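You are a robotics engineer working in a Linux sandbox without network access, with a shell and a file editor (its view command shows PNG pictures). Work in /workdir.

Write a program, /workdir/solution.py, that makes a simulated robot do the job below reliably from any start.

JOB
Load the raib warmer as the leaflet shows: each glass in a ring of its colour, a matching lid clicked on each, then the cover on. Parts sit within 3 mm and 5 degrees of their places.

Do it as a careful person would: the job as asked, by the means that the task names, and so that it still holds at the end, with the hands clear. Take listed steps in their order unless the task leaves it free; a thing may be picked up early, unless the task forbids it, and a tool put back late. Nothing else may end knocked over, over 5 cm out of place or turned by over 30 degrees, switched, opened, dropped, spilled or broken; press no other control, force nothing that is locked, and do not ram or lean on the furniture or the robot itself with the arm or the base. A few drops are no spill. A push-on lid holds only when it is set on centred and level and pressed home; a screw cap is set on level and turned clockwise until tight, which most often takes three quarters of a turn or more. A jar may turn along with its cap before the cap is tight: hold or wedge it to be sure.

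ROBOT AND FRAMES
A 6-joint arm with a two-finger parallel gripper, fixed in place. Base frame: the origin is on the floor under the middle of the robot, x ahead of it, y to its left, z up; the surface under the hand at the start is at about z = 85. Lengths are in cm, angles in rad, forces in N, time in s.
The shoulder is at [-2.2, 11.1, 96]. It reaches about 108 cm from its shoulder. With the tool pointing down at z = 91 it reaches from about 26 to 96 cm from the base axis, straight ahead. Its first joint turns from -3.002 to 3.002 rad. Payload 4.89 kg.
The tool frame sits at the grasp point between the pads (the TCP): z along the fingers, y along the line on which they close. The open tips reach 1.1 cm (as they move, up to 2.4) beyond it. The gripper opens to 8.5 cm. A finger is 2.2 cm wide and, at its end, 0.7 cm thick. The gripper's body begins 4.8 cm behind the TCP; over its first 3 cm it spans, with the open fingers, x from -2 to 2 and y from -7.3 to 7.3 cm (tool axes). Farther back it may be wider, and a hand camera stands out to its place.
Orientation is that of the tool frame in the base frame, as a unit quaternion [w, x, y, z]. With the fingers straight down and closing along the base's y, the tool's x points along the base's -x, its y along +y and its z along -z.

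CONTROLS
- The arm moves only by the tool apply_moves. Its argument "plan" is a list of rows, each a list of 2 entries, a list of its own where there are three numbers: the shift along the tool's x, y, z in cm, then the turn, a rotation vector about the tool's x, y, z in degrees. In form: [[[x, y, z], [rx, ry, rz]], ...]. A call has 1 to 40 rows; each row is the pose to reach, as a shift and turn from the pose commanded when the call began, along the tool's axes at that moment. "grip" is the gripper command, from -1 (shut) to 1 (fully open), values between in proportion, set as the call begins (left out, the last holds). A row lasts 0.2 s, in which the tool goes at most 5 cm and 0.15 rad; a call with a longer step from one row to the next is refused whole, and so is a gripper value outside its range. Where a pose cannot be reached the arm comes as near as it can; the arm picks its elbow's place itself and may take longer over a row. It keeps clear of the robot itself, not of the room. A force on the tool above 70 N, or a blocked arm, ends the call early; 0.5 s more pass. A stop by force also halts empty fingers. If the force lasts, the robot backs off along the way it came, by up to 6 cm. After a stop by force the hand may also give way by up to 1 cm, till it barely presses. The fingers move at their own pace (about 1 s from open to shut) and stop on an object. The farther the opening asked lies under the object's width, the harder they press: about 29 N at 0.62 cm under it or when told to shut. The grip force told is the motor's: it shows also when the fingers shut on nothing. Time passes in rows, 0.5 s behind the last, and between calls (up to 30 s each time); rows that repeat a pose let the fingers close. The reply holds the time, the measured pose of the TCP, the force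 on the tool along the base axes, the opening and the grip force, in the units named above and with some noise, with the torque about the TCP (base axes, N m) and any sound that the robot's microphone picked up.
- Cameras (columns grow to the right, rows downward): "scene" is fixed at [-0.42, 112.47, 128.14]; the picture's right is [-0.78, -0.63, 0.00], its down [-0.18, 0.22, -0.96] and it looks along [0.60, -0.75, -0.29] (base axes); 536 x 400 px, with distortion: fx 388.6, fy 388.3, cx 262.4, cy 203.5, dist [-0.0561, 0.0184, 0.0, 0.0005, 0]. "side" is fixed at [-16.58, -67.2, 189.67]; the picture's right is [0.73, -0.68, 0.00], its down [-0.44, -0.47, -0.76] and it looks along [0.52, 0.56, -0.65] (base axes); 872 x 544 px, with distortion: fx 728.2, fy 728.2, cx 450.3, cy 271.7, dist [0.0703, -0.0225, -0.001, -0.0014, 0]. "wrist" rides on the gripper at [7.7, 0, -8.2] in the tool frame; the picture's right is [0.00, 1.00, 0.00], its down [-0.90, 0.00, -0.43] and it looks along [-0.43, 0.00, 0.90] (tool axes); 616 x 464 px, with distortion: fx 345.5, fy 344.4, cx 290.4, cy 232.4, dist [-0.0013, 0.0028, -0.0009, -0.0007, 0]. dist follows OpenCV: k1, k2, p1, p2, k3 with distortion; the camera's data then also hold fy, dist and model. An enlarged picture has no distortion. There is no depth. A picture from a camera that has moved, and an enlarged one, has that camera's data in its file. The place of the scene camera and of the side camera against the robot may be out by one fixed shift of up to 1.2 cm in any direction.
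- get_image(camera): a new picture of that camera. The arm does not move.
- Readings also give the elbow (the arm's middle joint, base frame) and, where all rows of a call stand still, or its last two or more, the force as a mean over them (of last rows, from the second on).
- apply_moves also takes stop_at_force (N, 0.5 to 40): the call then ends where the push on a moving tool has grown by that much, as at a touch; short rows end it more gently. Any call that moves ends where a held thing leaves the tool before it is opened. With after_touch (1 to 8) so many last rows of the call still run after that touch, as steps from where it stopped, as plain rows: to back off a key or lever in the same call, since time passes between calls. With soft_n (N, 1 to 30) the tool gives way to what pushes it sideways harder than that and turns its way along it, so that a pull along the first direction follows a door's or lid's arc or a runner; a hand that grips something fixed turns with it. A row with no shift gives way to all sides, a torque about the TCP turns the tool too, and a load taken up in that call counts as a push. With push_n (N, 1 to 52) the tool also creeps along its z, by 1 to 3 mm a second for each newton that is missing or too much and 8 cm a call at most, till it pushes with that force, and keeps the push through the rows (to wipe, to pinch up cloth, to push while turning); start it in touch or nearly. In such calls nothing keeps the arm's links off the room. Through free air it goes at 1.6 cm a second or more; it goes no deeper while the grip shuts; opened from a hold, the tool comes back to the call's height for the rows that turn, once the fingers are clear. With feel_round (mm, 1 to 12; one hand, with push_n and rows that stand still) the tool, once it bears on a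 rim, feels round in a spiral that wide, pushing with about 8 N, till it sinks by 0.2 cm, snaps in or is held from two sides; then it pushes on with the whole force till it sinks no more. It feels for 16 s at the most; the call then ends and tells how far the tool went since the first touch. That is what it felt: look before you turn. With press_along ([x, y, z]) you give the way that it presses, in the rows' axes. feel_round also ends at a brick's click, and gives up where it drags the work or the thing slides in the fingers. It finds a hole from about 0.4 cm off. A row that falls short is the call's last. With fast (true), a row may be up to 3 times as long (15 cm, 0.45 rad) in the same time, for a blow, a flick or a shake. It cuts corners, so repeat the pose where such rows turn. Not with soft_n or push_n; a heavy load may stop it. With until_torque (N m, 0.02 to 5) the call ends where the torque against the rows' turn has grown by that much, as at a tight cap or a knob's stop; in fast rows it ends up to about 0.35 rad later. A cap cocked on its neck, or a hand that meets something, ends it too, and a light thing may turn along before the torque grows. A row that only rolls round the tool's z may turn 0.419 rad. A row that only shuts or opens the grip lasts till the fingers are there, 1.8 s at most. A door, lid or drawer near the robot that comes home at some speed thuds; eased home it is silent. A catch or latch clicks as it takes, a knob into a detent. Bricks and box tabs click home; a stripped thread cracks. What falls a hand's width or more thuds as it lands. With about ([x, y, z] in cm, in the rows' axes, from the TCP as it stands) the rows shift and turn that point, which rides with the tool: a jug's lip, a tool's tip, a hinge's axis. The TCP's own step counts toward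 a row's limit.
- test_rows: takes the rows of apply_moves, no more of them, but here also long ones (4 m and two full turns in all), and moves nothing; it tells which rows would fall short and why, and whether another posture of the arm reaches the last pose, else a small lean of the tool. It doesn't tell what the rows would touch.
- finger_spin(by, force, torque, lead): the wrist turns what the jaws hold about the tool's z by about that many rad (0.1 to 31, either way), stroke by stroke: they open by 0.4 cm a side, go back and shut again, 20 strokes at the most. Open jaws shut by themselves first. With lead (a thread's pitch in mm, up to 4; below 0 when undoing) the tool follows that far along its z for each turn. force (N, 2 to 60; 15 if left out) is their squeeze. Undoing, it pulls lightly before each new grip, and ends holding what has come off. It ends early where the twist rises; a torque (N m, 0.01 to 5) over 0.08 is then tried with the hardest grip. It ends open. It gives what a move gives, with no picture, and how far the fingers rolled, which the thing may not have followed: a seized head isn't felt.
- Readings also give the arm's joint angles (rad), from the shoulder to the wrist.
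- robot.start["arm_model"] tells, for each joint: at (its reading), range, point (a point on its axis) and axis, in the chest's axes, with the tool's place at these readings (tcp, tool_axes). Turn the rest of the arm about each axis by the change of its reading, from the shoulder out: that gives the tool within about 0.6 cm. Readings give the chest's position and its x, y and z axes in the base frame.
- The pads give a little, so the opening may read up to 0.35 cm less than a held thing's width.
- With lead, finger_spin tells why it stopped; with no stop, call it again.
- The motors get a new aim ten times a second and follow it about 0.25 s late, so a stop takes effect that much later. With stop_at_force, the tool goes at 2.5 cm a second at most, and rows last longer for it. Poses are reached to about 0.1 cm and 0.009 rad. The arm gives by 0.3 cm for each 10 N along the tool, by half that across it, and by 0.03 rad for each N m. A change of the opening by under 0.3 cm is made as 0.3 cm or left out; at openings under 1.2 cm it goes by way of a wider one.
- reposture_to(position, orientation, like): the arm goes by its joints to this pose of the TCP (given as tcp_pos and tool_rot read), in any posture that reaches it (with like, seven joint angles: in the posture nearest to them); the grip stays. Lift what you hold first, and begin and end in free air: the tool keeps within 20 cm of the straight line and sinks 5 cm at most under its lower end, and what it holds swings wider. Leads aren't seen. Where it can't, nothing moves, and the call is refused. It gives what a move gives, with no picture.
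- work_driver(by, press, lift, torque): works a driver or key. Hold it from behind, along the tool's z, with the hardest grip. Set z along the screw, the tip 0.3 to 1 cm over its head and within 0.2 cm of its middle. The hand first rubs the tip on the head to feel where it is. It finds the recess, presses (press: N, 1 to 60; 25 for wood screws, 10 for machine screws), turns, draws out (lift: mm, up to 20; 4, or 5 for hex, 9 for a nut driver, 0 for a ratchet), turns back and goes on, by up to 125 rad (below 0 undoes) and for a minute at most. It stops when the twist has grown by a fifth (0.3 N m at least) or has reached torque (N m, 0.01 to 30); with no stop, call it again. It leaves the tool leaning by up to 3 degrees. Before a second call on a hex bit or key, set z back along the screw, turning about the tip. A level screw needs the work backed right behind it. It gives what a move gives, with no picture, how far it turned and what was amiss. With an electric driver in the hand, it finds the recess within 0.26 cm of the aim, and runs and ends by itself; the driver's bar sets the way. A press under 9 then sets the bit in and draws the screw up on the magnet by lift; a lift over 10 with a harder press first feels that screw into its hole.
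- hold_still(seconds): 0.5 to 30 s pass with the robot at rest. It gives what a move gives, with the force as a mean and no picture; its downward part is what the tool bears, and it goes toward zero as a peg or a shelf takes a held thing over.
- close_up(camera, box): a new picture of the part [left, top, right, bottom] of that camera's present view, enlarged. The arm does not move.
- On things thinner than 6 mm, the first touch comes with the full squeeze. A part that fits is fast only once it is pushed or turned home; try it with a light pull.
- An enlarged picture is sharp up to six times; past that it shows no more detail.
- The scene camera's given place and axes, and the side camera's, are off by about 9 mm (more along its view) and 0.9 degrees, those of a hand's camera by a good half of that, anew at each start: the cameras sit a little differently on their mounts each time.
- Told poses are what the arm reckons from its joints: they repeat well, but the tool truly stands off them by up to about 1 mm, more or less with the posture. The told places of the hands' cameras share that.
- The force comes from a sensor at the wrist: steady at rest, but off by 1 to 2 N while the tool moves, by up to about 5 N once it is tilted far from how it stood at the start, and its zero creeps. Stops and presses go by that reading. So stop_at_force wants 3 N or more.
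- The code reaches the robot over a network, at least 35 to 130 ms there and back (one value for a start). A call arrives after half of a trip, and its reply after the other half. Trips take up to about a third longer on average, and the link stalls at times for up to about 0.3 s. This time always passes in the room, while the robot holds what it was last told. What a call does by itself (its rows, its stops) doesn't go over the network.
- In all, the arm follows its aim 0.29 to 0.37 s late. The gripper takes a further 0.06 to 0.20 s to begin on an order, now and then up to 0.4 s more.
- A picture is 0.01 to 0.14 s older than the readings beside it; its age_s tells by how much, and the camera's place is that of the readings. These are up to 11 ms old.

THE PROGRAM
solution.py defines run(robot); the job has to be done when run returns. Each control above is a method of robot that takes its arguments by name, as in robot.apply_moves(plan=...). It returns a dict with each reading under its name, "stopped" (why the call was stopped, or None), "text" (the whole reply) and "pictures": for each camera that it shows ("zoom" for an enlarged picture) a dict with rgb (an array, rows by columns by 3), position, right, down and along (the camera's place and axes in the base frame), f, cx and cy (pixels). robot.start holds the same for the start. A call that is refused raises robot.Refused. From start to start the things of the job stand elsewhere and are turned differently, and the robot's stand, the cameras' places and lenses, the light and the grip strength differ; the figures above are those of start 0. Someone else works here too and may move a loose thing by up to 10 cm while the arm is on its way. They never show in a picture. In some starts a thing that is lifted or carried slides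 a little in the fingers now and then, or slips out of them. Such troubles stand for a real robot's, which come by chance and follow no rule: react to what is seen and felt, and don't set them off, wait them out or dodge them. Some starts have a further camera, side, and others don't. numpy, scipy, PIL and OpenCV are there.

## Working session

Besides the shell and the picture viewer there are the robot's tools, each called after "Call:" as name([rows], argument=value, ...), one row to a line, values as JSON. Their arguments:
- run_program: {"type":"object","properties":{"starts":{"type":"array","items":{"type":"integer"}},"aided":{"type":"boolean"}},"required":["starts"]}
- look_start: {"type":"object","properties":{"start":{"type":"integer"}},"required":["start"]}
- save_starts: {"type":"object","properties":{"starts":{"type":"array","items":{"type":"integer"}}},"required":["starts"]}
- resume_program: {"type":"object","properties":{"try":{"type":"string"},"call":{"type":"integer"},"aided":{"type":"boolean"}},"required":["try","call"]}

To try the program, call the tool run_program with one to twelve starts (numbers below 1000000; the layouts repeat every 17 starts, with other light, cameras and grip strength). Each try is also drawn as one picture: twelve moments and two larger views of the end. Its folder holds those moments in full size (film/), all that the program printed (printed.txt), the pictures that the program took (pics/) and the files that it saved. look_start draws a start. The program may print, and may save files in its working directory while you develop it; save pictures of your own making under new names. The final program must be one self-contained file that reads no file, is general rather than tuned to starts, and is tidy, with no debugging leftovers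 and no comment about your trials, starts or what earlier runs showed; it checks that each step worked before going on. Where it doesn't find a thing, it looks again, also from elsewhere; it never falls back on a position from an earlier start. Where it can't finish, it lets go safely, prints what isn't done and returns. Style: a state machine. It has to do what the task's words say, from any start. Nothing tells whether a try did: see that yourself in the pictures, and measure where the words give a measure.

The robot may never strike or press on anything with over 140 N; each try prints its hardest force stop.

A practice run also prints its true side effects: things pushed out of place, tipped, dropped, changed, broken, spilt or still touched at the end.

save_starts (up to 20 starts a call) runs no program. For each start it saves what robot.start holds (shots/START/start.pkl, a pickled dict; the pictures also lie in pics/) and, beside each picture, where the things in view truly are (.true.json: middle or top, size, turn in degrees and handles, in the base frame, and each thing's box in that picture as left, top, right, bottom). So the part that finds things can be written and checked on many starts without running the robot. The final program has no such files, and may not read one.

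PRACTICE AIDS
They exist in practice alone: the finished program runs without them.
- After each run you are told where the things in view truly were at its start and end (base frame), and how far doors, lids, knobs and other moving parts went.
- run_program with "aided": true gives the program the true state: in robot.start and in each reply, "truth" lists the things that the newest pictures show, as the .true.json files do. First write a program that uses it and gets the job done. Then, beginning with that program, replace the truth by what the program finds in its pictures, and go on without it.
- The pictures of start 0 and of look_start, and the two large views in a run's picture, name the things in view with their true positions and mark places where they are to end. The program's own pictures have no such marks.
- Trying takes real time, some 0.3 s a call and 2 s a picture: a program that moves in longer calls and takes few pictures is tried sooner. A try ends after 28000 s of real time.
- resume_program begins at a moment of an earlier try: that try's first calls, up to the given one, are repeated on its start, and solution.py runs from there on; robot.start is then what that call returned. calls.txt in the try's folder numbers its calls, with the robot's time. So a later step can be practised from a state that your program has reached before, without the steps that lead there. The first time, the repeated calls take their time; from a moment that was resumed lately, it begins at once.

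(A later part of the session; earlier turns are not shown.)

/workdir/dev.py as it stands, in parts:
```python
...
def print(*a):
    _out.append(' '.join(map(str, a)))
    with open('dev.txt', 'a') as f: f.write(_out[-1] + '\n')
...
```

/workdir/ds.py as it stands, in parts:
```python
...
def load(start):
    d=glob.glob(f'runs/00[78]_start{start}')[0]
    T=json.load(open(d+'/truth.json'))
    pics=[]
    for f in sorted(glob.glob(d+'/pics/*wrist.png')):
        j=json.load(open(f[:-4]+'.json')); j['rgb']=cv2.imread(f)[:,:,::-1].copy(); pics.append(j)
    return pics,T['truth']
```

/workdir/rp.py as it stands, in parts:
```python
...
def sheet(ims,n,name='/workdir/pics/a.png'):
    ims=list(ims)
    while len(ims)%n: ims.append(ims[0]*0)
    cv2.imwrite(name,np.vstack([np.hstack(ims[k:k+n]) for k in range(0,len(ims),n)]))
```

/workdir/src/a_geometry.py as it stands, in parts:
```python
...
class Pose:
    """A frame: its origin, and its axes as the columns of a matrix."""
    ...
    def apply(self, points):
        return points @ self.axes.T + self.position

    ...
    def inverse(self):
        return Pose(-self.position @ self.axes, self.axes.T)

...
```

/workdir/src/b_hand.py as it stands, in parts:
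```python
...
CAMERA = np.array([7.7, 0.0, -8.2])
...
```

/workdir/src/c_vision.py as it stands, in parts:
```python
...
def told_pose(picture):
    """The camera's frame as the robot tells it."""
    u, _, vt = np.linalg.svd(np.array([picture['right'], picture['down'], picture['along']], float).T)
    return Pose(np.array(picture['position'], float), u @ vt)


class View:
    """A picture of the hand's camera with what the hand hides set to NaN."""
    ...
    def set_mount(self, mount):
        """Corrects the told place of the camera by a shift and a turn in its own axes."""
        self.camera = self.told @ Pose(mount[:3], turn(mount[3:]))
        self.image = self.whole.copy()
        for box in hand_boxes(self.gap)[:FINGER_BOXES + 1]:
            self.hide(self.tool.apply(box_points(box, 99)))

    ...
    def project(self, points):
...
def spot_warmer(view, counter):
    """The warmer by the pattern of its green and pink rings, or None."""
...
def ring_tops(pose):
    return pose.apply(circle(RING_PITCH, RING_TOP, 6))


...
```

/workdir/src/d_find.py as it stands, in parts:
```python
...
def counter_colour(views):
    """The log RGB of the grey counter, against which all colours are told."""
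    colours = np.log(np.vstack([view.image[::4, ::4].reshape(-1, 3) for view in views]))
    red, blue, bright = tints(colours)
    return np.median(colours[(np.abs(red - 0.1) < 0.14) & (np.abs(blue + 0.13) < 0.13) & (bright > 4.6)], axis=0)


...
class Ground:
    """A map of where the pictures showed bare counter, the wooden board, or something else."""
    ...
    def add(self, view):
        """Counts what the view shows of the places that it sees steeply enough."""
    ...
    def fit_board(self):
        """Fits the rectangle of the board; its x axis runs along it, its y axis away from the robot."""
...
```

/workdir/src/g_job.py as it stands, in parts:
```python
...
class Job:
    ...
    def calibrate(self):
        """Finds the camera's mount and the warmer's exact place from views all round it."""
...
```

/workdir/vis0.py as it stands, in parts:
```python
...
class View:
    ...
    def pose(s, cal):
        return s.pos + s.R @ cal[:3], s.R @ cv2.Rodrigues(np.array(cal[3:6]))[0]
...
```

Call:
run_program(starts=[200,201,202,203,204,205,206,207,208,209,210,211])

```text
start 200: the program ran to its end; ended at 766 s after 402 calls; force stops 0; side effects: none; picture: runs/027_start200/film.png
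truly, at the start (base frame, cm): raib warmer middle [77.2, 25.4, 88.5], turned 1.0 degrees; white raib glass middle [74.2, 9.0, 89.3], turned -90.0 degrees; pink raib glass middle [82.4, 9.0, 89.3], turned -90.0 degrees; green raib glass middle [83.4, 2.3, 89.3], turned 110.0 degrees; pink raib glass middle [74.2, 1.0, 89.3], turned -90.0 degrees; green raib glass middle [74.2, -7.0, 89.3], turned -90.0 degrees; pink raib glass middle [85.9, -8.7, 89.3], turned 48.0 degrees; green raib glass middle [83.7, -17.7, 89.3], turned 104.0 degrees; warmer cover middle [74.2, 52.0, 91.2], turned -90.0 degrees; white lid middle [66.4, 79.9, 85.6], turned -61.0 degrees; pink lid middle [82.4, 68.5, 86.8], turned -90.0 degrees; green lid middle [74.2, 68.5, 86.8], turned -90.0 degrees; pink lid middle [61.7, 1.5, 86.7], turned 112.0 degrees; green lid middle [66.0, 9.0, 86.8], turned -90.0 degrees; pink lid middle [72.2, -15.5, 86.8], turned 128.0 degrees; green lid middle [62.4, -7.1, 86.8], turned 54.0 degrees
truly, at the end (base frame, cm): raib warmer middle [77.2, 25.4, 88.5], turned 1.0 degrees; white raib glass middle [77.2, 25.4, 92.5], turned -90.0 degrees; pink raib glass middle [84.1, 25.5, 92.5], turned -60.0 degrees; green raib glass middle [80.7, 19.5, 92.5], turned 53.0 degrees; pink raib glass middle [73.8, 31.3, 92.5], turned -77.0 degrees; green raib glass middle [70.4, 25.3, 92.5], turned -80.0 degrees; pink raib glass middle [73.9, 19.4, 92.5], turned 48.0 degrees; green raib glass middle [80.7, 31.5, 92.5], turned 104.0 degrees; warmer cover middle [77.3, 25.4, 94.4], turned -90.0 degrees; white lid middle [77.2, 25.4, 95.5], turned -61.0 degrees; pink lid middle [73.8, 31.3, 95.5], turned -123.0 degrees; green lid middle [70.4, 25.3, 95.5], turned -90.0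 degrees; pink lid middle [84.1, 25.5, 95.5], turned 124.0 degrees; green lid middle [80.7, 19.5, 95.5], turned -110.0 degrees; pink lid middle [73.9, 19.4, 95.5], turned 134.0 degrees; green lid middle [80.7, 31.5, 95.5], turned -16.0 degrees

start 201: the program ran to its end; ended at 835 s after 447 calls; force stops 0; side effects: none; picture: runs/027_start201/film.png
truly, at the start (base frame, cm): raib warmer middle [74.2, 11.5, 88.5], turned -90.0 degrees; white raib glass middle [74.2, -6.0, 89.3], turned -90.0 degrees; pink raib glass middle [85.9, -6.3, 89.3], turned -49.0 degrees; green raib glass middle [82.4, -14.0, 89.3], turned -90.0 degrees; pink raib glass middle [56.6, -33.3, 87.3], turned 90.0 degrees; green raib glass middle [78.1, -24.4, 89.3], turned 176.0 degrees; pink raib glass middle [91.7, -26.0, 87.3], turned -94.0 degrees; green raib glass middle [74.9, -14.0, 89.3], turned -131.0 degrees; warmer cover middle [74.2, 37.0, 91.2], turned -90.0 degrees; white lid middle [66.0, 53.5, 86.8], turned -90.0 degrees; pink lid middle [72.5, 68.2, 85.6], turned 3.0 degrees; green lid middle [81.1, 53.2, 86.8], turned -156.0 degrees; pink lid middle [56.9, -13.5, 85.6], turned 84.0 degrees; green lid middle [67.3, -7.1, 86.8], turned 11.0 degrees; pink lid middle [71.2, -32.4, 86.8], turned 106.0 degrees; green lid middle [62.6, -26.1, 86.8], turned 78.0 degrees
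truly, at the end (base frame, cm): raib warmer middle [74.2, 11.5, 88.5], turned -90.0 degrees; white raib glass middle [74.2, 11.5, 92.5], turned -89.0 degrees; pink raib glass middle [68.2, 15.0, 92.5], turned -49.0 degrees; green raib glass middle [68.2, 8.0, 92.5], turned -60.0 degrees; pink raib glass middle [80.3, 15.0, 92.5], turned 7.0 degrees; green raib glass middle [80.1, 8.0, 92.5], turned -179.0 degrees; pink raib glass middle [74.3, 4.6, 92.5], turned 4.0 degrees; green raib glass middle [74.1, 18.4, 92.5], turned -101.0 degrees; warmer cover middle [74.3, 11.5, 94.4], turned -90.0 degrees; white lid middle [74.2, 11.5, 95.5], turned -89.0 degrees; pink lid middle [68.2, 15.0, 95.5], turned -40.0 degrees; green lid middle [74.1, 18.4, 95.5], turned 54.0 degrees; pink lid middle [74.3, 4.6, 95.5], turned 88.0 degrees; green lid middle [68.2, 8.0, 95.5], turned -49.0 degrees; pink lid middle [80.3, 15.0, 95.5], turned 76.0 degrees; green lid middle [80.1, 8.0, 95.5], turned 46.0 degrees
pink lid: the fingers closed to 0.0 cm

start 202: the program ran to its end; ended at 586 s after 333 calls; force stops 0; side effects: none; picture: runs/027_start202/film.png
truly, at the start (base frame, cm): raib warmer middle [69.2, 1.5, 88.5], turned -90.0 degrees; white raib glass middle [78.3, -43.8, 89.3], turned -109.0 degrees; pink raib glass middle [72.2, -18.1, 89.3], turned 163.0 degrees; green raib glass middle [80.1, -25.6, 89.3], turned 81.0 degrees; pink raib glass middle [62.2, -35.6, 89.3], turned -169.0 degrees; green raib glass middle [69.2, -32.0, 89.3], turned -90.0 degrees; pink raib glass middle [80.4, -33.2, 89.3], turned -123.0 degrees; green raib glass middle [63.6, -42.5, 89.3], turned 3.0 degrees; warmer cover middle [69.2, 27.0, 91.2],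 turned -90.0 degrees; white lid middle [66.6, 54.9, 85.6], turned 86.0 degrees; pink lid middle [76.3, 46.0, 86.8], turned -164.0 degrees; green lid middle [64.0, 42.7, 86.8], turned -67.0 degrees; pink lid middle [60.3, -26.7, 86.8], turned 132.0 degrees; green lid middle [61.0, -16.0, 86.8], turned -90.0 degrees; pink lid middle [71.0, -42.1, 86.8], turned -91.0 degrees; green lid middle [49.6, -27.0, 85.6], turned -96.0 degrees
truly, at the end (base frame, cm): raib warmer middle [69.2, 1.5, 88.5], turned -90.0 degrees; white raib glass middle [69.3, 1.5, 92.5], turned -109.0 degrees; pink raib glass middle [63.2, 5.0, 92.5], turned 162.0 degrees; green raib glass middle [69.3, 8.5, 92.5], turned -10.0 degrees; pink raib glass middle [75.2, 5.0, 92.5], turned -130.0 degrees; green raib glass middle [63.3, -2.0, 92.5], turned -90.0 degrees; pink raib glass middle [69.3, -5.4, 92.5], turned -163.0 degrees; green raib glass middle [75.3, -2.0, 92.5], turned 63.0 degrees; warmer cover middle [69.2, 1.5, 94.4], turned -90.0 degrees; white lid middle [69.3, 1.5, 95.5], turned 86.0 degrees; pink lid middle [63.2, 5.0, 95.5], turned -180.0 degrees; green lid middle [69.3, 8.5, 95.5], turned 63.0 degrees; pink lid middle [75.2, 5.0, 95.5], turned 101.0 degrees; green lid middle [63.3, -2.0, 95.5], turned -150.0 degrees; pink lid middle [69.3, -5.4, 95.5], turned -77.0 degrees; green lid middle [75.3, -2.0, 95.5], turned -95.0 degrees

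start 203: the program ran to its end; ended at 681 s after 346 calls; force stops 0; side effects: none; picture: runs/027_start203/film.png
truly, at the start (base frame, cm): raib warmer middle [59.2, 16.5, 88.5], turned -90.0 degrees; white raib glass middle [61.3, 0.1, 89.3], turned 1.0 degrees; pink raib glass middle [69.8, -0.1, 89.3], turned 39.0 degrees; green raib glass middle [67.4, -9.0, 89.3], turned -90.0 degrees; pink raib glass middle [58.2, -6.9, 89.3], turned 143.0 degrees; green raib glass middle [59.2, -17.0, 89.3], turned -90.0 degrees; pink raib glass middle [66.1, -17.5, 89.3], turned 153.0 degrees; green raib glass middle [69.8, -25.1, 89.3], turned 125.0 degrees; warmer cover middle [59.2, 42.0, 91.2], turned -90.0 degrees; white lid middle [50.9, 63.3, 86.8], turned -131.0 degrees; pink lid middle [67.4, 58.5, 86.8], turned -90.0 degrees; green lid middle [66.5, 70.0, 85.6], turned -117.0 degrees; pink lid middle [43.0, -11.6, 85.6], turned -63.0 degrees; green lid middle [47.5, -3.9, 86.8], turned 95.0 degrees; pink lid middle [54.7, -25.0, 86.8], turned -90.0 degrees; green lid middle [47.5, -22.0, 86.8], turned -179.0 degrees
truly, at the end (base frame, cm): raib warmer middle [59.2, 16.5, 88.5], turned -90.0 degrees; white raib glass middle [59.1, 16.6, 92.5], turned 0.0 degrees; pink raib glass middle [65.1, 20.0, 92.5], turned 39.0 degrees; green raib glass middle [59.1, 23.5, 92.5], turned 180.0 degrees; pink raib glass middle [53.1, 20.0, 92.5], turned 163.0 degrees; green raib glass middle [53.2, 13.1, 92.5], turned -91.0 degrees; pink raib glass middle [59.2, 9.7, 92.5], turned -177.0 degrees; green raib glass middle [65.1, 13.0, 92.5], turned 140.0 degrees; warmer cover middle [59.2, 16.6, 94.4], turned -90.0 degrees; white lid middle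 [59.1, 16.6, 95.5], turned -132.0 degrees; pink lid middle [59.2, 9.7, 95.5], turned -84.0 degrees; green lid middle [59.1, 23.5, 95.5], turned -78.0 degrees; pink lid middle [53.1, 20.0, 95.5], turned -57.0 degrees; green lid middle [53.2, 13.1, 95.5], turned 44.0 degrees; pink lid middle [65.1, 20.0, 95.5], turned -84.0 degrees; green lid middle [65.1, 13.0, 95.5], turned 165.0 degrees

start 204: the program ran to its end; ended at 623 s after 333 calls; force stops 0; side effects: none; picture: runs/027_start204/film.png
truly, at the start (base frame, cm): raib warmer middle [69.2, 11.5, 88.5], turned -90.0 degrees; white raib glass middle [71.0, -9.5, 89.3], turned -169.0 degrees; pink raib glass middle [63.0, -14.6, 89.3], turned -16.0 degrees; green raib glass middle [79.7, -14.1, 89.3], turned -126.0 degrees; pink raib glass middle [62.2, -23.1, 89.3], turned 14.0 degrees; green raib glass middle [70.6, -18.2, 89.3], turned 62.0 degrees; pink raib glass middle [77.9, -5.7, 89.3], turned -96.0 degrees; green raib glass middle [72.1, -30.7, 89.3], turned 83.0 degrees; warmer cover middle [66.4, 37.5, 91.2], turned -180.0 degrees; white lid middle [62.5, 66.6, 85.6], turned -119.0 degrees; pink lid middle [71.0, 65.6, 85.6], turned -109.0 degrees; green lid middle [69.2, 53.5, 86.8], turned -90.0 degrees; pink lid middle [47.8, -14.0, 85.6], turned -175.0 degrees; green lid middle [59.7, -5.0, 86.8], turned -72.0 degrees; pink lid middle [64.7, -30.0, 86.8], turned -90.0 degrees; green lid middle [51.1, -28.9, 85.6], turned 59.0 degrees
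truly, at the end (base frame, cm): raib warmer middle [69.2, 11.5, 88.5], turned -90.0 degrees; white raib glass middle [69.3, 11.5, 92.5], turned -170.0 degrees; pink raib glass middle [69.2, 4.6, 92.5], turned -45.0 degrees; green raib glass middle [75.2, 8.0, 92.5], turned -125.0 degrees; pink raib glass middle [75.2, 14.9, 92.5], turned 54.0 degrees; green raib glass middle [69.1, 18.5, 92.5], turned 93.0 degrees; pink raib glass middle [63.3, 15.0, 92.5], turned -96.0 degrees; green raib glass middle [63.2, 8.2, 92.5], turned 82.0 degrees; warmer cover middle [69.3, 11.5, 94.4], turned -180.0 degrees; white lid middle [69.3, 11.5, 95.5], turned -119.0 degrees; pink lid middle [63.3, 15.0, 95.5], turned -164.0 degrees; green lid middle [69.1, 18.5, 95.5], turned -49.0 degrees; pink lid middle [69.2, 4.6, 95.5], turned -159.0 degrees; green lid middle [75.2, 8.0, 95.5], turned 168.0 degrees; pink lid middle [75.2, 14.9, 95.5], turned -116.0 degrees; green lid middle [63.2, 8.2, 95.5], turned 89.0 degrees
green lid: it bears on the rim

start 205: the program ran to its end; ended at 676 s after 352 calls; force stops 0; side effects: none; picture: runs/027_start205/film.png
truly, at the start (base frame, cm): raib warmer middle [68.1, -8.9, 88.5], turned -90.0 degrees; white raib glass middle [70.1, -24.7, 89.3], turned -178.0 degrees; pink raib glass middle [77.9, -26.5, 89.3], turned 150.0 degrees; green raib glass middle [76.2, -34.5, 89.3], turned -90.0 degrees; pink raib glass middle [69.3, -35.7, 89.3], turned -155.0 degrees; green raib glass middle [70.0, -45.0, 89.3], turned 1.0 degrees; pink raib glass middle [76.1, -42.5, 89.3], turned -90.0 degrees; green raib glass middle [77.4, -49.9, 89.3], turned -62.0 degrees; warmer cover middle [68.2, 16.6, 91.2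], turned -90.0 degrees; white lid middle [73.2, 45.9, 85.6], turned -12.0 degrees; pink lid middle [74.2, 38.4, 86.7], turned 161.0 degrees; green lid middle [65.5, 32.4, 86.8], turned -94.0 degrees; pink lid middle [56.6, -35.4, 86.8], turned 107.0 degrees; green lid middle [61.5, -27.9, 86.8], turned 86.0 degrees; pink lid middle [67.8, -52.7, 86.8], turned -50.0 degrees; green lid middle [49.5, -46.7, 85.6], turned 79.0 degrees
truly, at the end (base frame, cm): raib warmer middle [68.1, -8.9, 88.5], turned -90.0 degrees; white raib glass middle [68.1, -8.8, 92.5], turned -177.0 degrees; pink raib glass middle [74.1, -5.5, 92.5], turned 154.0 degrees; green raib glass middle [74.0, -12.3, 92.5], turned -121.0 degrees; pink raib glass middle [62.1, -5.4, 92.5], turned -155.0 degrees; green raib glass middle [68.2, -1.9, 92.5], turned -9.0 degrees; pink raib glass middle [68.0, -15.8, 92.5], turned -130.0 degrees; green raib glass middle [62.0, -12.3, 92.5], turned -18.0 degrees; warmer cover middle [68.1, -9.0, 94.4], turned -90.0 degrees; white lid middle [68.1, -8.8, 95.5], turned -10.0 degrees; pink lid middle [74.1, -5.5, 95.5], turned 54.0 degrees; green lid middle [62.0, -12.3, 95.5], turned -94.0 degrees; pink lid middle [62.1, -5.4, 95.5], turned 83.0 degrees; green lid middle [68.2, -1.9, 95.5], turned 118.0 degrees; pink lid middle [68.0, -15.8, 95.5], turned -51.0 degrees; green lid middle [74.0, -12.3, 95.5], turned -38.0 degrees

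start 206: the program ran to its end; ended at 740 s after 400 calls; force stops 0; side effects: none; picture: runs/027_start206/film.png
truly, at the start (base frame, cm): raib warmer middle [73.5, 15.9, 88.5], turned 3.0 degrees; white raib glass middle [69.2, -1.0, 89.3], turned -90.0 degrees; pink raib glass middle [77.4, -2.2, 89.3], turned -135.0 degrees; green raib glass middle [77.4, -9.0, 89.3], turned -90.0 degrees; pink raib glass middle [69.2, -9.0, 89.3], turned -90.0 degrees; green raib glass middle [69.5, -15.5, 89.3], turned -175.0 degrees; pink raib glass middle [77.4, -17.0, 89.3], turned -90.0 degrees; green raib glass middle [87.4, -24.8, 87.3], turned -92.0 degrees; warmer cover middle [69.2, 42.0, 91.2], turned -90.0 degrees; white lid middle [61.0, 58.5, 86.8], turned -90.0 degrees; pink lid middle [77.4, 58.5, 86.8], turned -90.0 degrees; green lid middle [68.3, 64.0, 86.7], turned -58.0 degrees; pink lid middle [58.1, -24.9, 86.8], turned 126.0 degrees; green lid middle [61.0, -1.0, 86.8], turned -90.0 degrees; pink lid middle [67.1, -25.8, 86.8], turned 147.0 degrees; green lid middle [58.6, -11.6, 86.8], turned -45.0 degrees
truly, at the end (base frame, cm): raib warmer middle [73.5, 15.9, 88.5], turned 3.0 degrees; white raib glass middle [73.5, 16.0, 92.5], turned -90.0 degrees; pink raib glass middle [80.4, 16.3, 92.5], turned -103.0 degrees; green raib glass middle [66.6, 15.4, 92.5], turned -86.0 degrees; pink raib glass middle [69.8, 21.7, 92.5], turned -90.0 degrees; green raib glass middle [76.6, 22.2, 92.5], turned -155.0 degrees; pink raib glass middle [70.4, 9.7, 92.5], turned -86.0 degrees; green raib glass middle [77.4, 10.1, 92.5], turned 155.0 degrees; warmer cover middle [73.5, 15.9, 94.4], turned -90.0 degrees; white lid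 middle [73.5, 16.0, 95.5], turned -91.0 degrees; pink lid middle [69.8, 21.7, 95.5], turned -81.0 degrees; green lid middle [77.4, 10.1, 95.5], turned -170.0 degrees; pink lid middle [80.4, 16.3, 95.5], turned 110.0 degrees; green lid middle [76.6, 22.2, 95.5], turned -95.0 degrees; pink lid middle [70.4, 9.7, 95.5], turned 148.0 degrees; green lid middle [66.6, 15.4, 95.5], turned -51.0 degrees

start 207: the program ran to its end; ended at 854 s after 458 calls; force stops 0; side effects: none; picture: runs/027_start207/film.png
truly, at the start (base frame, cm): raib warmer middle [79.2, 16.5, 88.5], turned -90.0 degrees; white raib glass middle [79.2, -1.0, 89.3], turned -90.0 degrees; pink raib glass middle [87.4, -1.0, 89.3], turned -90.0 degrees; green raib glass middle [87.4, -9.0, 89.3], turned -90.0 degrees; pink raib glass middle [79.8, -8.1, 89.3], turned 92.0 degrees; green raib glass middle [79.2, -15.0, 89.3], turned 176.0 degrees; pink raib glass middle [87.4, -17.0, 89.3], turned -90.0 degrees; green raib glass middle [86.6, -23.7, 89.3], turned 4.0 degrees; warmer cover middle [79.2, 42.0, 91.2], turned -90.0 degrees; white lid middle [76.5, 57.8, 86.8], turned -5.0 degrees; pink lid middle [87.4, 58.5, 86.8], turned -90.0 degrees; green lid middle [76.0, 68.4, 85.6], turned 5.0 degrees; pink lid middle [71.0, -9.0, 86.8], turned -90.0 degrees; green lid middle [71.0, -1.0, 86.8], turned -90.0 degrees; pink lid middle [73.6, -21.8, 86.8], turned 12.0 degrees; green lid middle [63.9, -17.7, 85.6], turned 58.0 degrees
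truly, at the end (base frame, cm): raib warmer middle [79.2, 16.5, 88.5], turned -90.0 degrees; white raib glass middle [79.3, 16.5, 92.5], turned -90.0 degrees; pink raib glass middle [85.1, 20.0, 92.5], turned -106.0 degrees; green raib glass middle [73.2, 13.1, 92.5], turned -61.0 degrees; pink raib glass middle [73.3, 19.9, 92.5], turned 91.0 degrees; green raib glass middle [79.3, 23.4, 92.5], turned -177.0 degrees; pink raib glass middle [79.3, 9.7, 92.5], turned -94.0 degrees; green raib glass middle [85.3, 13.2, 92.5], turned 151.0 degrees; warmer cover middle [79.1, 16.6, 94.4], turned -90.0 degrees; white lid middle [79.3, 16.5, 95.5], turned -2.0 degrees; pink lid middle [73.3, 19.9, 95.5], turned -99.0 degrees; green lid middle [79.3, 23.4, 95.5], turned 15.0 degrees; pink lid middle [79.3, 9.7, 95.5], turned -76.0 degrees; green lid middle [73.2, 13.1, 95.5], turned -141.0 degrees; pink lid middle [85.1, 20.0, 95.5], turned -18.0 degrees; green lid middle [85.3, 13.2, 95.5], turned 58.0 degrees
green glass: the arm was stopped (stopped in row 2: the held thing left the tool; the commanded pose is now the measured one)
green glass: the arm was stopped (stopped in row 8: the held thing left the tool; the commanded pose is now the measured one)

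start 208: the program ran to its end; ended at 706 s after 361 calls; force stops 0; side effects: none; picture: runs/027_start208/film.png
truly, at the start (base frame, cm): raib warmer middle [69.2, 26.5, 88.5], turned -90.0 degrees; white raib glass middle [69.2, 9.0, 89.3], turned -90.0 degrees; pink raib glass middle [77.4, 9.0, 89.3], turned -90.0 degrees; green raib glass middle [79.8, 0.7, 89.3], turned -36.0 degrees; pink raib glass middle [69.2, 1.0, 89.3], turned -90.0 degrees; green raib glass middle [69.2, -7.0, 89.3], turned -90.0 degrees; pink raib glass middle [77.4, -7.0, 89.3], turned -90.0 degrees; green raib glass middle [78.0, -17.8, 89.3], turned -54.0 degrees; warmer cover middle [69.2, 52.0, 91.2], turned -90.0 degrees; white lid middle [61.0, 68.5, 86.8], turned -90.0 degrees; pink lid middle [76.9, 74.2, 86.6], turned -77.0 degrees; green lid middle [60.7, 76.6, 85.6], turned 36.0 degrees; pink lid middle [61.9, 1.8, 86.8], turned 8.0 degrees; green lid middle [61.0, 9.0, 86.8], turned -90.0 degrees; pink lid middle [69.1, -14.4, 86.8], turned 45.0 degrees; green lid middle [46.2, -1.6, 85.6], turned 168.0 degrees
truly, at the end (base frame, cm): raib warmer middle [69.2, 26.5, 88.5], turned -90.0 degrees; white raib glass middle [69.3, 26.5, 92.5], turned -74.0 degrees; pink raib glass middle [69.3, 19.6, 92.5], turned -60.0 degrees; green raib glass middle [63.3, 23.1, 92.5], turned -5.0 degrees; pink raib glass middle [63.2, 30.1, 92.5], turned -91.0 degrees; green raib glass middle [75.1, 23.1, 92.5], turned -89.0 degrees; pink raib glass middle [75.2, 30.0, 92.5], turned -92.0 degrees; green raib glass middle [69.3, 33.5, 92.5], turned -26.0 degrees; warmer cover middle [69.1, 26.4, 94.4], turned -90.0 degrees; white lid middle [69.3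, 26.5, 95.5], turned -89.0 degrees; pink lid middle [75.2, 30.0, 95.5], turned -18.0 degrees; green lid middle [63.3, 23.1, 95.5], turned -15.0 degrees; pink lid middle [69.3, 19.6, 95.5], turned 3.0 degrees; green lid middle [75.1, 23.1, 95.5], turned -147.0 degrees; pink lid middle [63.2, 30.1, 95.5], turned 19.0 degrees; green lid middle [69.3, 33.5, 95.5], turned -132.0 degrees

start 209: the program ran to its end; ended at 651 s after 337 calls; force stops 0; side effects: none; picture: runs/027_start209/film.png
truly, at the start (base frame, cm): raib warmer middle [54.9, 42.9, 88.5], turned -45.0 degrees; white raib glass middle [67.3, 30.5, 89.3], turned -45.0 degrees; pink raib glass middle [73.1, 36.3, 89.3], turned -45.0 degrees; green raib glass middle [78.8, 30.7, 89.3], turned -45.0 degrees; pink raib glass middle [73.0, 24.9, 89.3], turned -45.0 degrees; green raib glass middle [77.6, 19.7, 89.3], turned -126.0 degrees; pink raib glass middle [84.4, 25.0, 89.3], turned -45.0 degrees; green raib glass middle [87.8, 18.7, 89.3], turned 81.0 degrees; warmer cover middle [30.5, 55.9, 91.2], turned 42.0 degrees; white lid middle [17.1, 83.6, 85.6], turned -54.0 degrees; pink lid middle [26.8, 82.4, 86.5], turned -131.0 degrees; green lid middle [11.4, 78.3, 85.6], turned 39.0 degrees; pink lid middle [61.7, 6.9, 85.6], turned 115.0 degrees; green lid middle [63.0, 22.6, 86.8], turned 80.0 degrees; pink lid middle [81.1, 10.4, 86.8], turned -45.0 degrees; green lid middle [75.5, 3.8, 86.5], turned 72.0 degrees
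truly, at the end (base frame, cm): raib warmer middle [55.0, 43.0, 88.5], turned -45.0 degrees; white raib glass middle [54.9, 43.1, 92.5], turned -38.0 degrees; pink raib glass middle [59.9, 38.0, 92.5], turned -75.0 degrees; green raib glass middle [50.0, 47.9, 92.5], turned -110.0 degrees; pink raib glass middle [56.8, 49.7, 92.5], turned -39.0 degrees; green raib glass middle [53.1, 36.2, 92.5], turned -130.0 degrees; pink raib glass middle [48.3, 41.2, 92.5], turned -45.0 degrees; green raib glass middle [61.6, 44.8, 92.5], turned 87.0 degrees; warmer cover middle [55.0, 42.9, 94.4], turned 42.0 degrees; white lid middle [54.9, 43.1, 95.5], turned -56.0 degrees; pink lid middle [59.9, 38.0, 95.5], turned -158.0 degrees; green lid middle [61.6, 44.8, 95.5], turned -65.0 degrees; pink lid middle [56.8, 49.7, 95.5], turned 66.0 degrees; green lid middle [50.0, 47.9, 95.5], turned 85.0 degrees; pink lid middle [48.3, 41.2, 95.5], turned -55.0 degrees; green lid middle [53.1, 36.2, 95.5], turned 43.0 degrees

start 210: the program ran to its end; ended at 979 s after 499 calls; force stops 0; side effects: none; picture: runs/027_start210/film.png
truly, at the start (base frame, cm): raib warmer middle [69.2, 26.5, 88.5], turned -90.0 degrees; white raib glass middle [66.6, 8.0, 89.3], turned 67.0 degrees; pink raib glass middle [77.4, 9.0, 89.3], turned -90.0 degrees; green raib glass middle [68.3, 0.0, 89.3], turned 2.0 degrees; pink raib glass middle [51.3, -18.9, 87.3], turned -91.0 degrees; green raib glass middle [87.5, -15.7, 87.3], turned 91.0 degrees; pink raib glass middle [77.4, -7.0, 89.3], turned -90.0 degrees; green raib glass middle [76.0, 1.3, 89.3], turned 71.0 degrees; warmer cover middle [69.2, 52.0, 91.2], turned -90.0 degrees; white lid middle [61.3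, 74.9, 86.4], turned -77.0 degrees; pink lid middle [77.4, 68.5, 86.8], turned -90.0 degrees; green lid middle [68.9, 72.3, 86.8], turned -124.0 degrees; pink lid middle [46.8, -8.1, 85.6], turned -179.0 degrees; green lid middle [57.7, 9.0, 86.8], turned -165.0 degrees; pink lid middle [64.7, -18.2, 86.8], turned -33.0 degrees; green lid middle [60.0, -8.5, 86.8], turned 0.0 degrees
truly, at the end (base frame, cm): raib warmer middle [69.2, 26.5, 88.5], turned -90.0 degrees; white raib glass middle [69.3, 26.5, 92.5], turned 67.0 degrees; pink raib glass middle [69.3, 19.5, 92.5], turned -45.0 degrees; green raib glass middle [63.2, 23.0, 92.5], turned -3.0 degrees; pink raib glass middle [75.3, 30.1, 92.5], turned -116.0 degrees; green raib glass middle [75.3, 23.1, 92.5], turned -135.0 degrees; pink raib glass middle [63.3, 29.9, 92.5], turned -90.0 degrees; green raib glass middle [69.1, 33.5, 92.5], turned 106.0 degrees; warmer cover middle [69.3, 26.5, 94.4], turned -89.0 degrees; white lid middle [69.3, 26.5, 95.5], turned -107.0 degrees; pink lid middle [63.3, 29.9, 95.5], turned -98.0 degrees; green lid middle [75.3, 23.1, 95.5], turned 164.0 degrees; pink lid middle [75.3, 30.1, 95.5], turned -109.0 degrees; green lid middle [63.2, 23.0, 95.5], turned 135.0 degrees; pink lid middle [69.3, 19.5, 95.5], turned -32.0 degrees; green lid middle [69.1, 33.5, 95.5], turned 30.0 degrees

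start 211: the program ran to its end; ended at 757 s after 352 calls; force stops 0; side effects: none; picture: runs/027_start211/film.png
truly, at the start (base frame, cm): raib warmer middle [64.2, 11.5, 88.5], turned -90.0 degrees; white raib glass middle [64.2, -6.0, 89.3], turned -90.0 degrees; pink raib glass middle [81.8, -5.1, 87.3], turned -90.0 degrees; green raib glass middle [74.8, -14.7, 89.3], turned -92.0 degrees; pink raib glass middle [67.3, -12.1, 89.3], turned -95.0 degrees; green raib glass middle [64.2, -22.0, 89.3], turned -90.0 degrees; pink raib glass middle [72.4, -24.8, 89.3], turned -21.0 degrees; green raib glass middle [73.3, -33.9, 89.3], turned 96.0 degrees; warmer cover middle [64.2, 37.0, 91.2], turned -90.0 degrees; white lid middle [67.2, 64.9, 85.6], turned -50.0 degrees; pink lid middle [72.4, 53.5, 86.8], turned -90.0 degrees; green lid middle [57.0, 53.9, 86.8], turned 117.0 degrees; pink lid middle [44.2, -32.4, 85.6], turned -29.0 degrees; green lid middle [56.0, -6.0, 86.8], turned -90.0 degrees; pink lid middle [60.1, -31.4, 86.8], turned -176.0 degrees; green lid middle [51.0, -17.9, 86.4], turned 129.0 degrees
truly, at the end (base frame, cm): raib warmer middle [64.2, 11.5, 88.5], turned -90.0 degrees; white raib glass middle [64.3, 11.5, 92.5], turned -89.0 degrees; pink raib glass middle [82.2, -5.5, 87.3], turned -88.0 degrees; green raib glass middle [74.8, -14.7, 89.3], turned -91.0 degrees; pink raib glass middle [64.3, 4.6, 92.5], turned -125.0 degrees; green raib glass middle [64.2, -22.0, 89.3], turned -90.0 degrees; pink raib glass middle [58.3, 15.0, 92.5], turned -20.0 degrees; green raib glass middle [73.3, -33.9, 89.3], turned 96.0 degrees; warmer cover middle [64.2, 37.0, 91.2], turned -90.0 degrees; white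 lid middle [67.2, 64.9, 85.6], turned -50.0 degrees; pink lid middle [72.4, 53.5, 86.8], turned -90.0 degrees; green lid middle [57.0, 53.9, 86.8], turned 117.0 degrees; pink lid middle [44.2, -32.4, 85.6], turned -29.0 degrees; green lid middle [56.0, -6.0, 86.8], turned -90.0 degrees; pink lid middle [60.1, -31.4, 86.8], turned -176.0 degrees; green lid middle [51.0, -17.9, 86.4], turned 129.0 degrees
pink glass: it cannot be taken so that it fits its place
pink glass: it cannot be taken so that it fits its place
pink glass: it cannot be taken so that it fits its place
pink glass: it cannot be taken so that it fits its place
pink glass: it cannot be taken so that it fits its place
pink glass: it cannot be taken so that it fits its place
pink glass: it cannot be taken so that it fits its place
pink glass: it cannot be taken so that it fits its place
Not done: the pink glass is not in its place.
Not done: the green glass is not in its place.
Not done: the green glass is not in its place.
Not done: the green glass is not in its place.
Not done: the white lid is not in its place.
Not done: the pink lid is not in its place.
Not done: the pink lid is not in its place.
Not done: the pink lid is not in its place.
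Not done: the green lid is not in its place.
Not done: the green lid is not in its place.
Not done: the green lid is not in its place.
Not done: the cover is not in its place.
```

View /workdir/runs/027_start211/film.png

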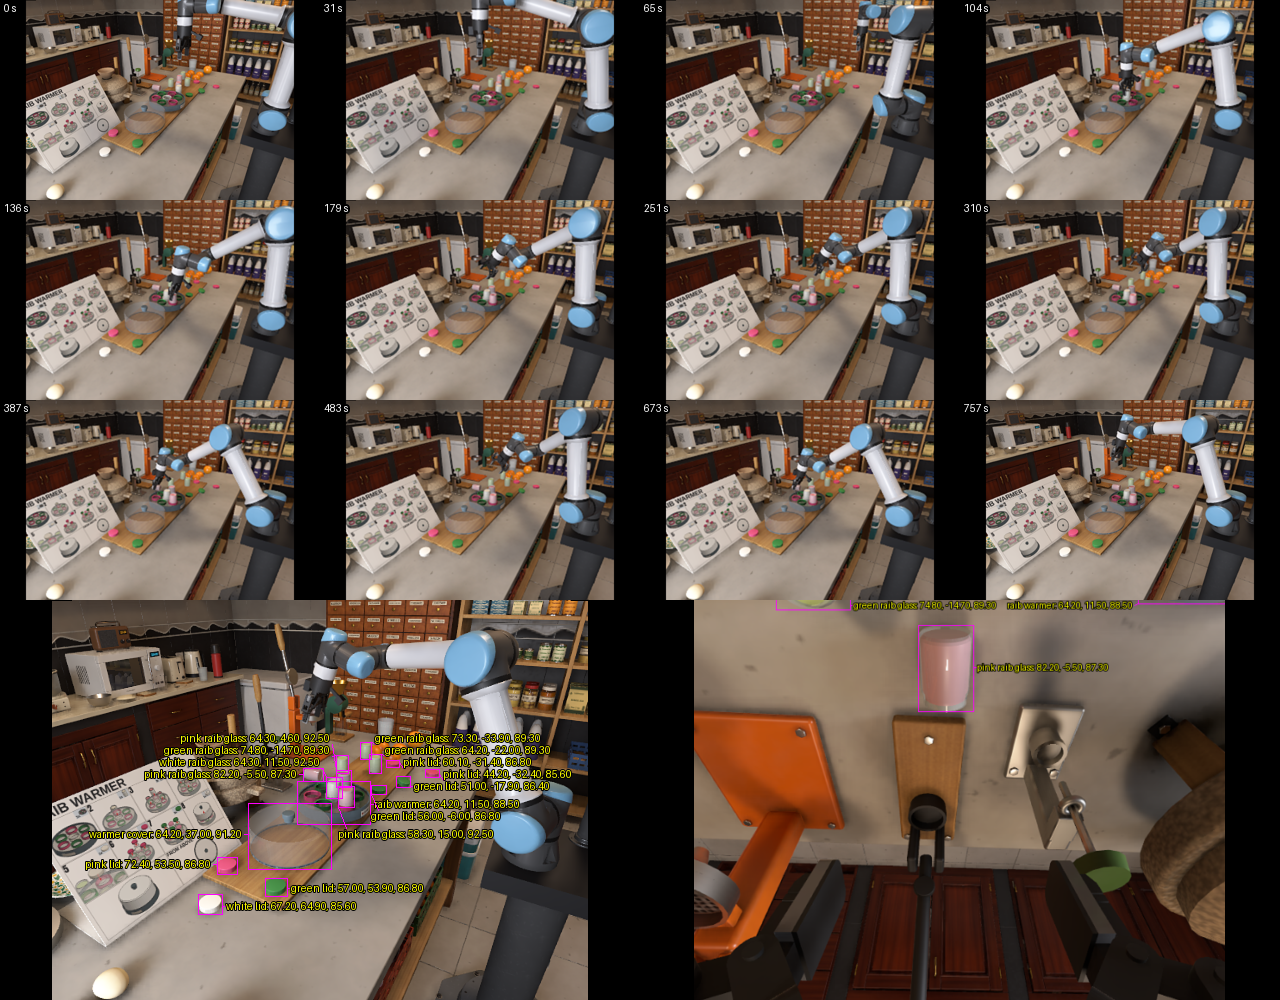

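```bash
cd /workdir; ls runs/027_start211 runs/027_start211/pics | head -30; sed -n 85,190p runs/027_start211/calls.txt | cut -c1-150
```

```text
runs/027_start211:
calls.txt
film
film.png
pics
printed.txt
solution.py

runs/027_start211/pics:
000_scene.json
000_scene.png
000_side.json
000_side.png
000_wrist.json
000_wrist.png
002_wrist.json
002_wrist.png
005_wrist.json
005_wrist.png
007_wrist.json
007_wrist.png
010_wrist.json
010_wrist.png
012_wrist.json
012_wrist.png
015_wrist.json
015_wrist.png
017_wrist.json
017_wrist.png
020_wrist.json
85 160.2 s apply_moves
86 166.9 s apply_moves
87 168.2 s apply_moves
88 169.6 s apply_moves
89 171.3 s apply_moves
90 173.2 s apply_moves
91 173.3 s get_image
92 178.5 s apply_moves
93 180.4 s apply_moves
94 182.5 s apply_moves
95 182.6 s get_image
96 187.1 s apply_moves
97 188.5 s apply_moves
98 188.6 s get_image
99 193.7 s apply_moves
100 196.2 s apply_moves
101 196.3 s get_image
102 201.7 s apply_moves
103 207.2 s apply_moves
104 207.3 s get_image
105 208.8 s apply_moves
106 210.0 s apply_moves
107 213.8 s apply_moves
108 213.9 s get_image
109 215.9 s apply_moves
110 217.0 s apply_moves
111 219.4 s apply_moves
112 219.5 s get_image
113 221.8 s apply_moves
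114 225.4 s apply_moves
115 226.7 s apply_moves
116 228.2 s apply_moves
117 229.7 s apply_moves
118 234.9 s apply_moves
119 237.7 s apply_moves
120 239.8 s apply_moves
121 239.9 s get_image
122 244.3 s apply_moves
123 245.6 s apply_moves
124 245.7 s get_image
125 250.8 s apply_moves
126 253.3 s apply_moves
127 253.4 s get_image
128 258.8 s apply_moves
129 264.3 s apply_moves
130 264.4 s get_image
131 265.8 s apply_moves
132 266.9 s apply_moves
133 270.8 s apply_moves
134 270.9 s get_image
135 272.9 s apply_moves
136 274.0 s apply_moves
137 276.4 s apply_moves
138 276.4 s get_image
139 278.9 s apply_moves
140 282.0 s apply_moves
141 283.3 s apply_moves
142 284.9 s apply_moves
143 286.2 s apply_moves
144 291.4 s apply_moves
145 294.2 s apply_moves
146 296.4 s apply_moves
147 296.4 s get_image
148 300.8 s apply_moves
149 302.1 s apply_moves
150 302.2 s get_image
151 307.4 s apply_moves
152 309.9 s apply_moves
153 310.0 s get_image
154 315.3 s apply_moves
155 320.8 s apply_moves
156 320.9 s get_image
157 322.5 s apply_moves
158 323.6 s apply_moves
159 327.5 s apply_moves
160 327.6 s get_image
161 329.6 s apply_moves
162 330.7 s apply_moves
163 333.1 s apply_moves
164 333.2 s get_image
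165 335.6 s apply_moves
166 339.2 s apply_moves
167 340.6 s apply_moves
168 342.1 s apply_moves
169 343.6 s apply_moves
170 348.8 s apply_moves
171 351.5 s apply_moves
172 353.8 s apply_moves
173 353.9 s get_image
174 358.3 s apply_moves
175 359.6 s apply_moves
176 359.7 s get_image
177 364.9 s apply_moves
178 367.4 s apply_moves
179 367.5 s get_image
180 372.9 s apply_moves
181 378.4 s apply_moves
182 378.6 s get_image
183 379.9 s apply_moves
184 381.0 s apply_moves
185 384.9 s apply_moves
186 385.0 s get_image
187 387.1 s apply_moves
188 388.3 s apply_moves
189 390.6 s apply_moves
190 390.8 s get_image
```

```bash
cd /workdir; cat > un.py <<'E'
"""rebuild the survey of an unlogged run from its pictures"""
from rp import *
CAMAX=np.array([[0,1,0],[-0.9026,0,-0.4305],[-0.4305,0,0.9026]]).T
def pics(name):
    out=[]
    for f in sorted(glob.glob(glob.glob(f'/workdir/runs/{name}*')[0]+'/pics/*_wrist.png'))[1:]:
        j=json.load(open(f[:-4]+'.json')); j['file']=f; j['n']=int(f.split('/')[-1].split('_')[0]); out.append(j)
    return sorted(out,key=lambda j:j['n'])
def mk(j,mount=np.zeros(6),gap=8.5):
    j=dict(j,rgb=cv2.imread(j['file'])[:,:,::-1].copy()); return View(j,mount,told_pose(j)@Pose(CAMERA,CAMAX).inverse(),gap)
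def rebuild(name):
    P=pics(name); k=0
    while True:
        W=spot_warmer(mk(P[k]),85.); k+=1
        if W: break
    views=[mk(j) for j in P[k:k+7]]
    S={v:spot_warmer(v,85.) for v in views}; sp={v:v.project(ring_tops(w.pose)) for v,w in S.items() if w}
    mount,W=max([calibrate(views,sp,W.pose,a) for a in (0.,1.5,3.)],key=lambda p:p[1].support)
    g=Ground(W,counter_colour(views))
    for v in views: v.set_mount(mount); g.add(v)
    V=[mk(j,mount) for j in P[k+7:k+19]]
    for v in V: g.add(v)
    g.fit_board(); return P,mount,W,g,V
E
cat > t68.py <<'E'
from un import *
P,m,W,g,V=rebuild('027_start211')
print(m,W.pose.position,W.support,np.exp(g.white),g.board.position,g.board_half,g.board.axes[:,0])
for along in np.arange(-45,46,7.5):
    spot=g.board.apply(np.array([along,-g.board_half[1]-14,0])); near=np.linalg.norm(g.places-spot,axis=2)<5.3
    print(along,spot,g.bare[near].sum(),g.seen[near].sum())
im=np.dstack([g.bare,g.wood*0+g.bare,g.wood])/np.maximum(g.seen,1)[...,None]*200+(g.seen>0)[...,None]*55
im=cv2.resize(np.uint8(np.clip(im,0,255)),(616,464))
sheet([im]+[np.uint8(v.whole-8)[:,:,::-1] for v in V[0:10:2]],3)
E
python3 t68.py
```

```text
[ 0.05 -0.3  -0.7  -0.01 -0.01  0.  ] [64.31 11.41 86.31] 0.8108555614752627 [156.56 142.85 129.57] [64.06 11.16 85.11] [46.88 11.88] [ 0. -1.  0.]
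-45.0 [38.03 56.07 85.11] 13.0 1321.0
-37.5 [38.06 48.57 85.11] 373.0 1410.0
-30.0 [38.08 41.07 85.11] 792.0 1424.0
-22.5 [38.11 33.57 85.11] 1053.0 1466.0
-15.0 [38.14 26.07 85.11] 1150.0 1479.0
-7.5 [38.16 18.57 85.11] 1355.0 1632.0
0.0 [38.19 11.07 85.11] 1041.0 1228.0
7.5 [38.22  3.57 85.11] 1059.0 1202.0
15.0 [38.24 -3.93 85.11] 1090.0 1292.0
22.5 [ 38.27 -11.43  85.11] 1059.0 1062.0
30.0 [ 38.29 -18.93  85.11] 1065.0 1065.0
37.5 [ 38.32 -26.43  85.11] 820.0 820.0
45.0 [ 38.35 -33.93  85.11] 656.0 712.0
```

View /workdir/pics/a.png

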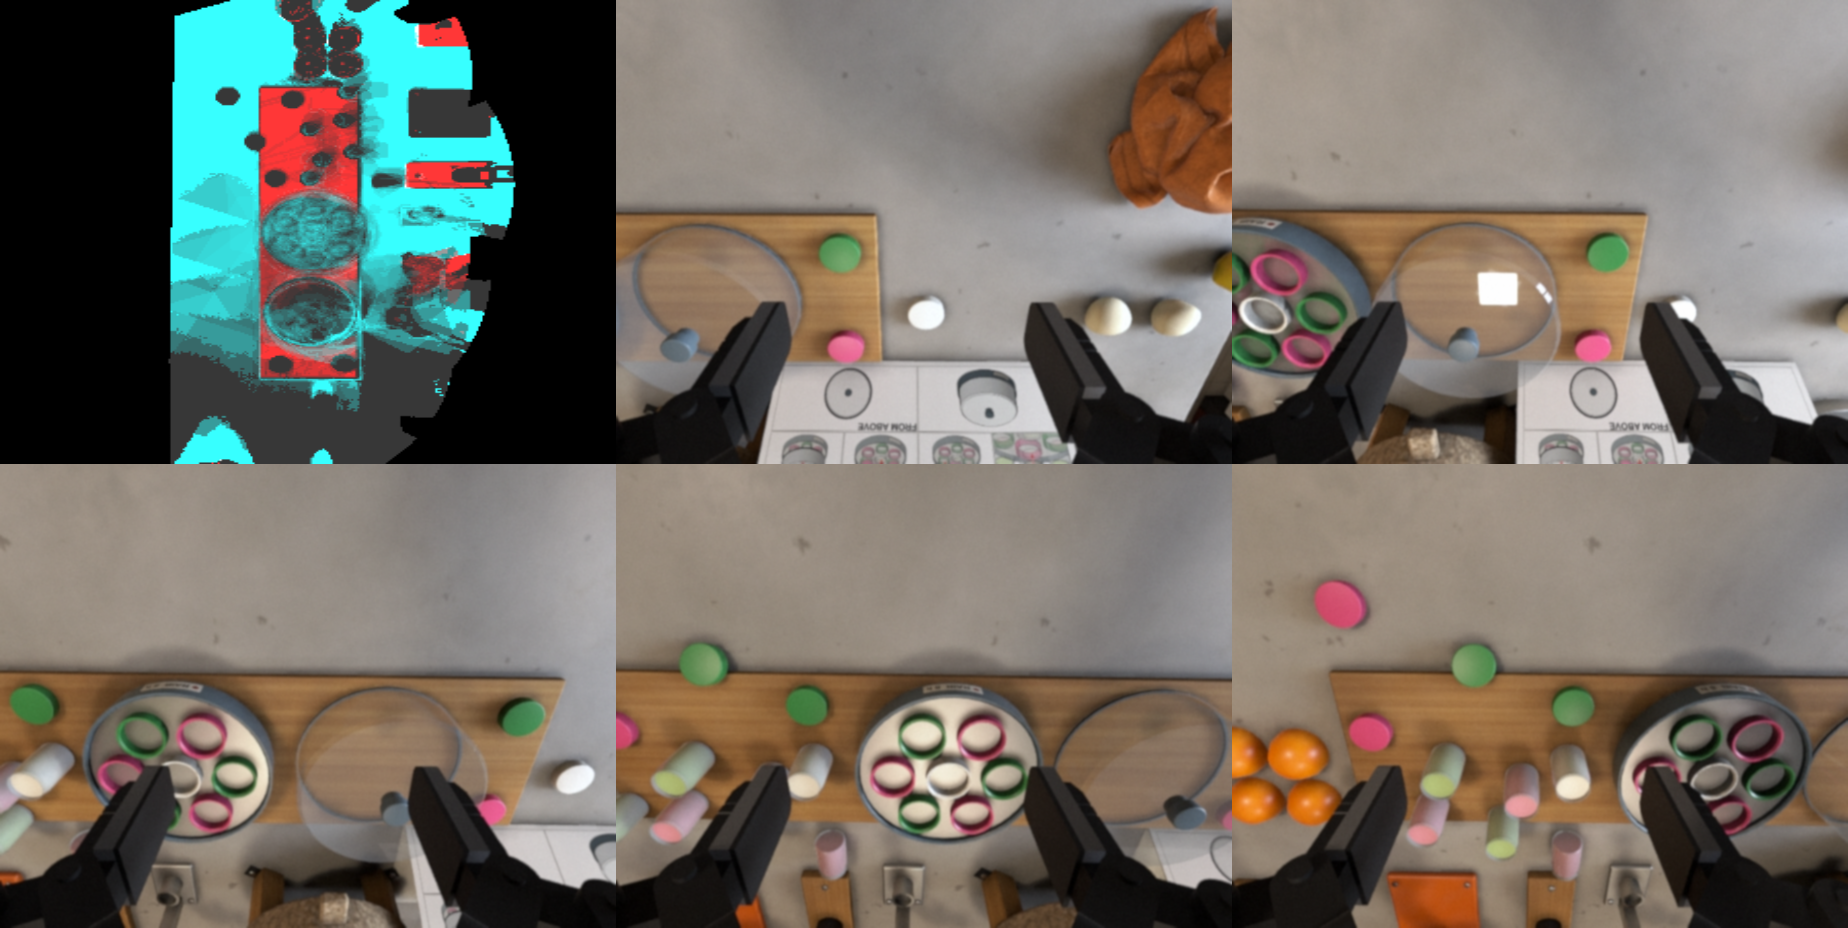

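Call:
save_starts(starts=[211])

```text
shots/211: start.pkl, pics/000_scene.true.json, pics/000_wrist.true.json, pics/000_side.true.json
```

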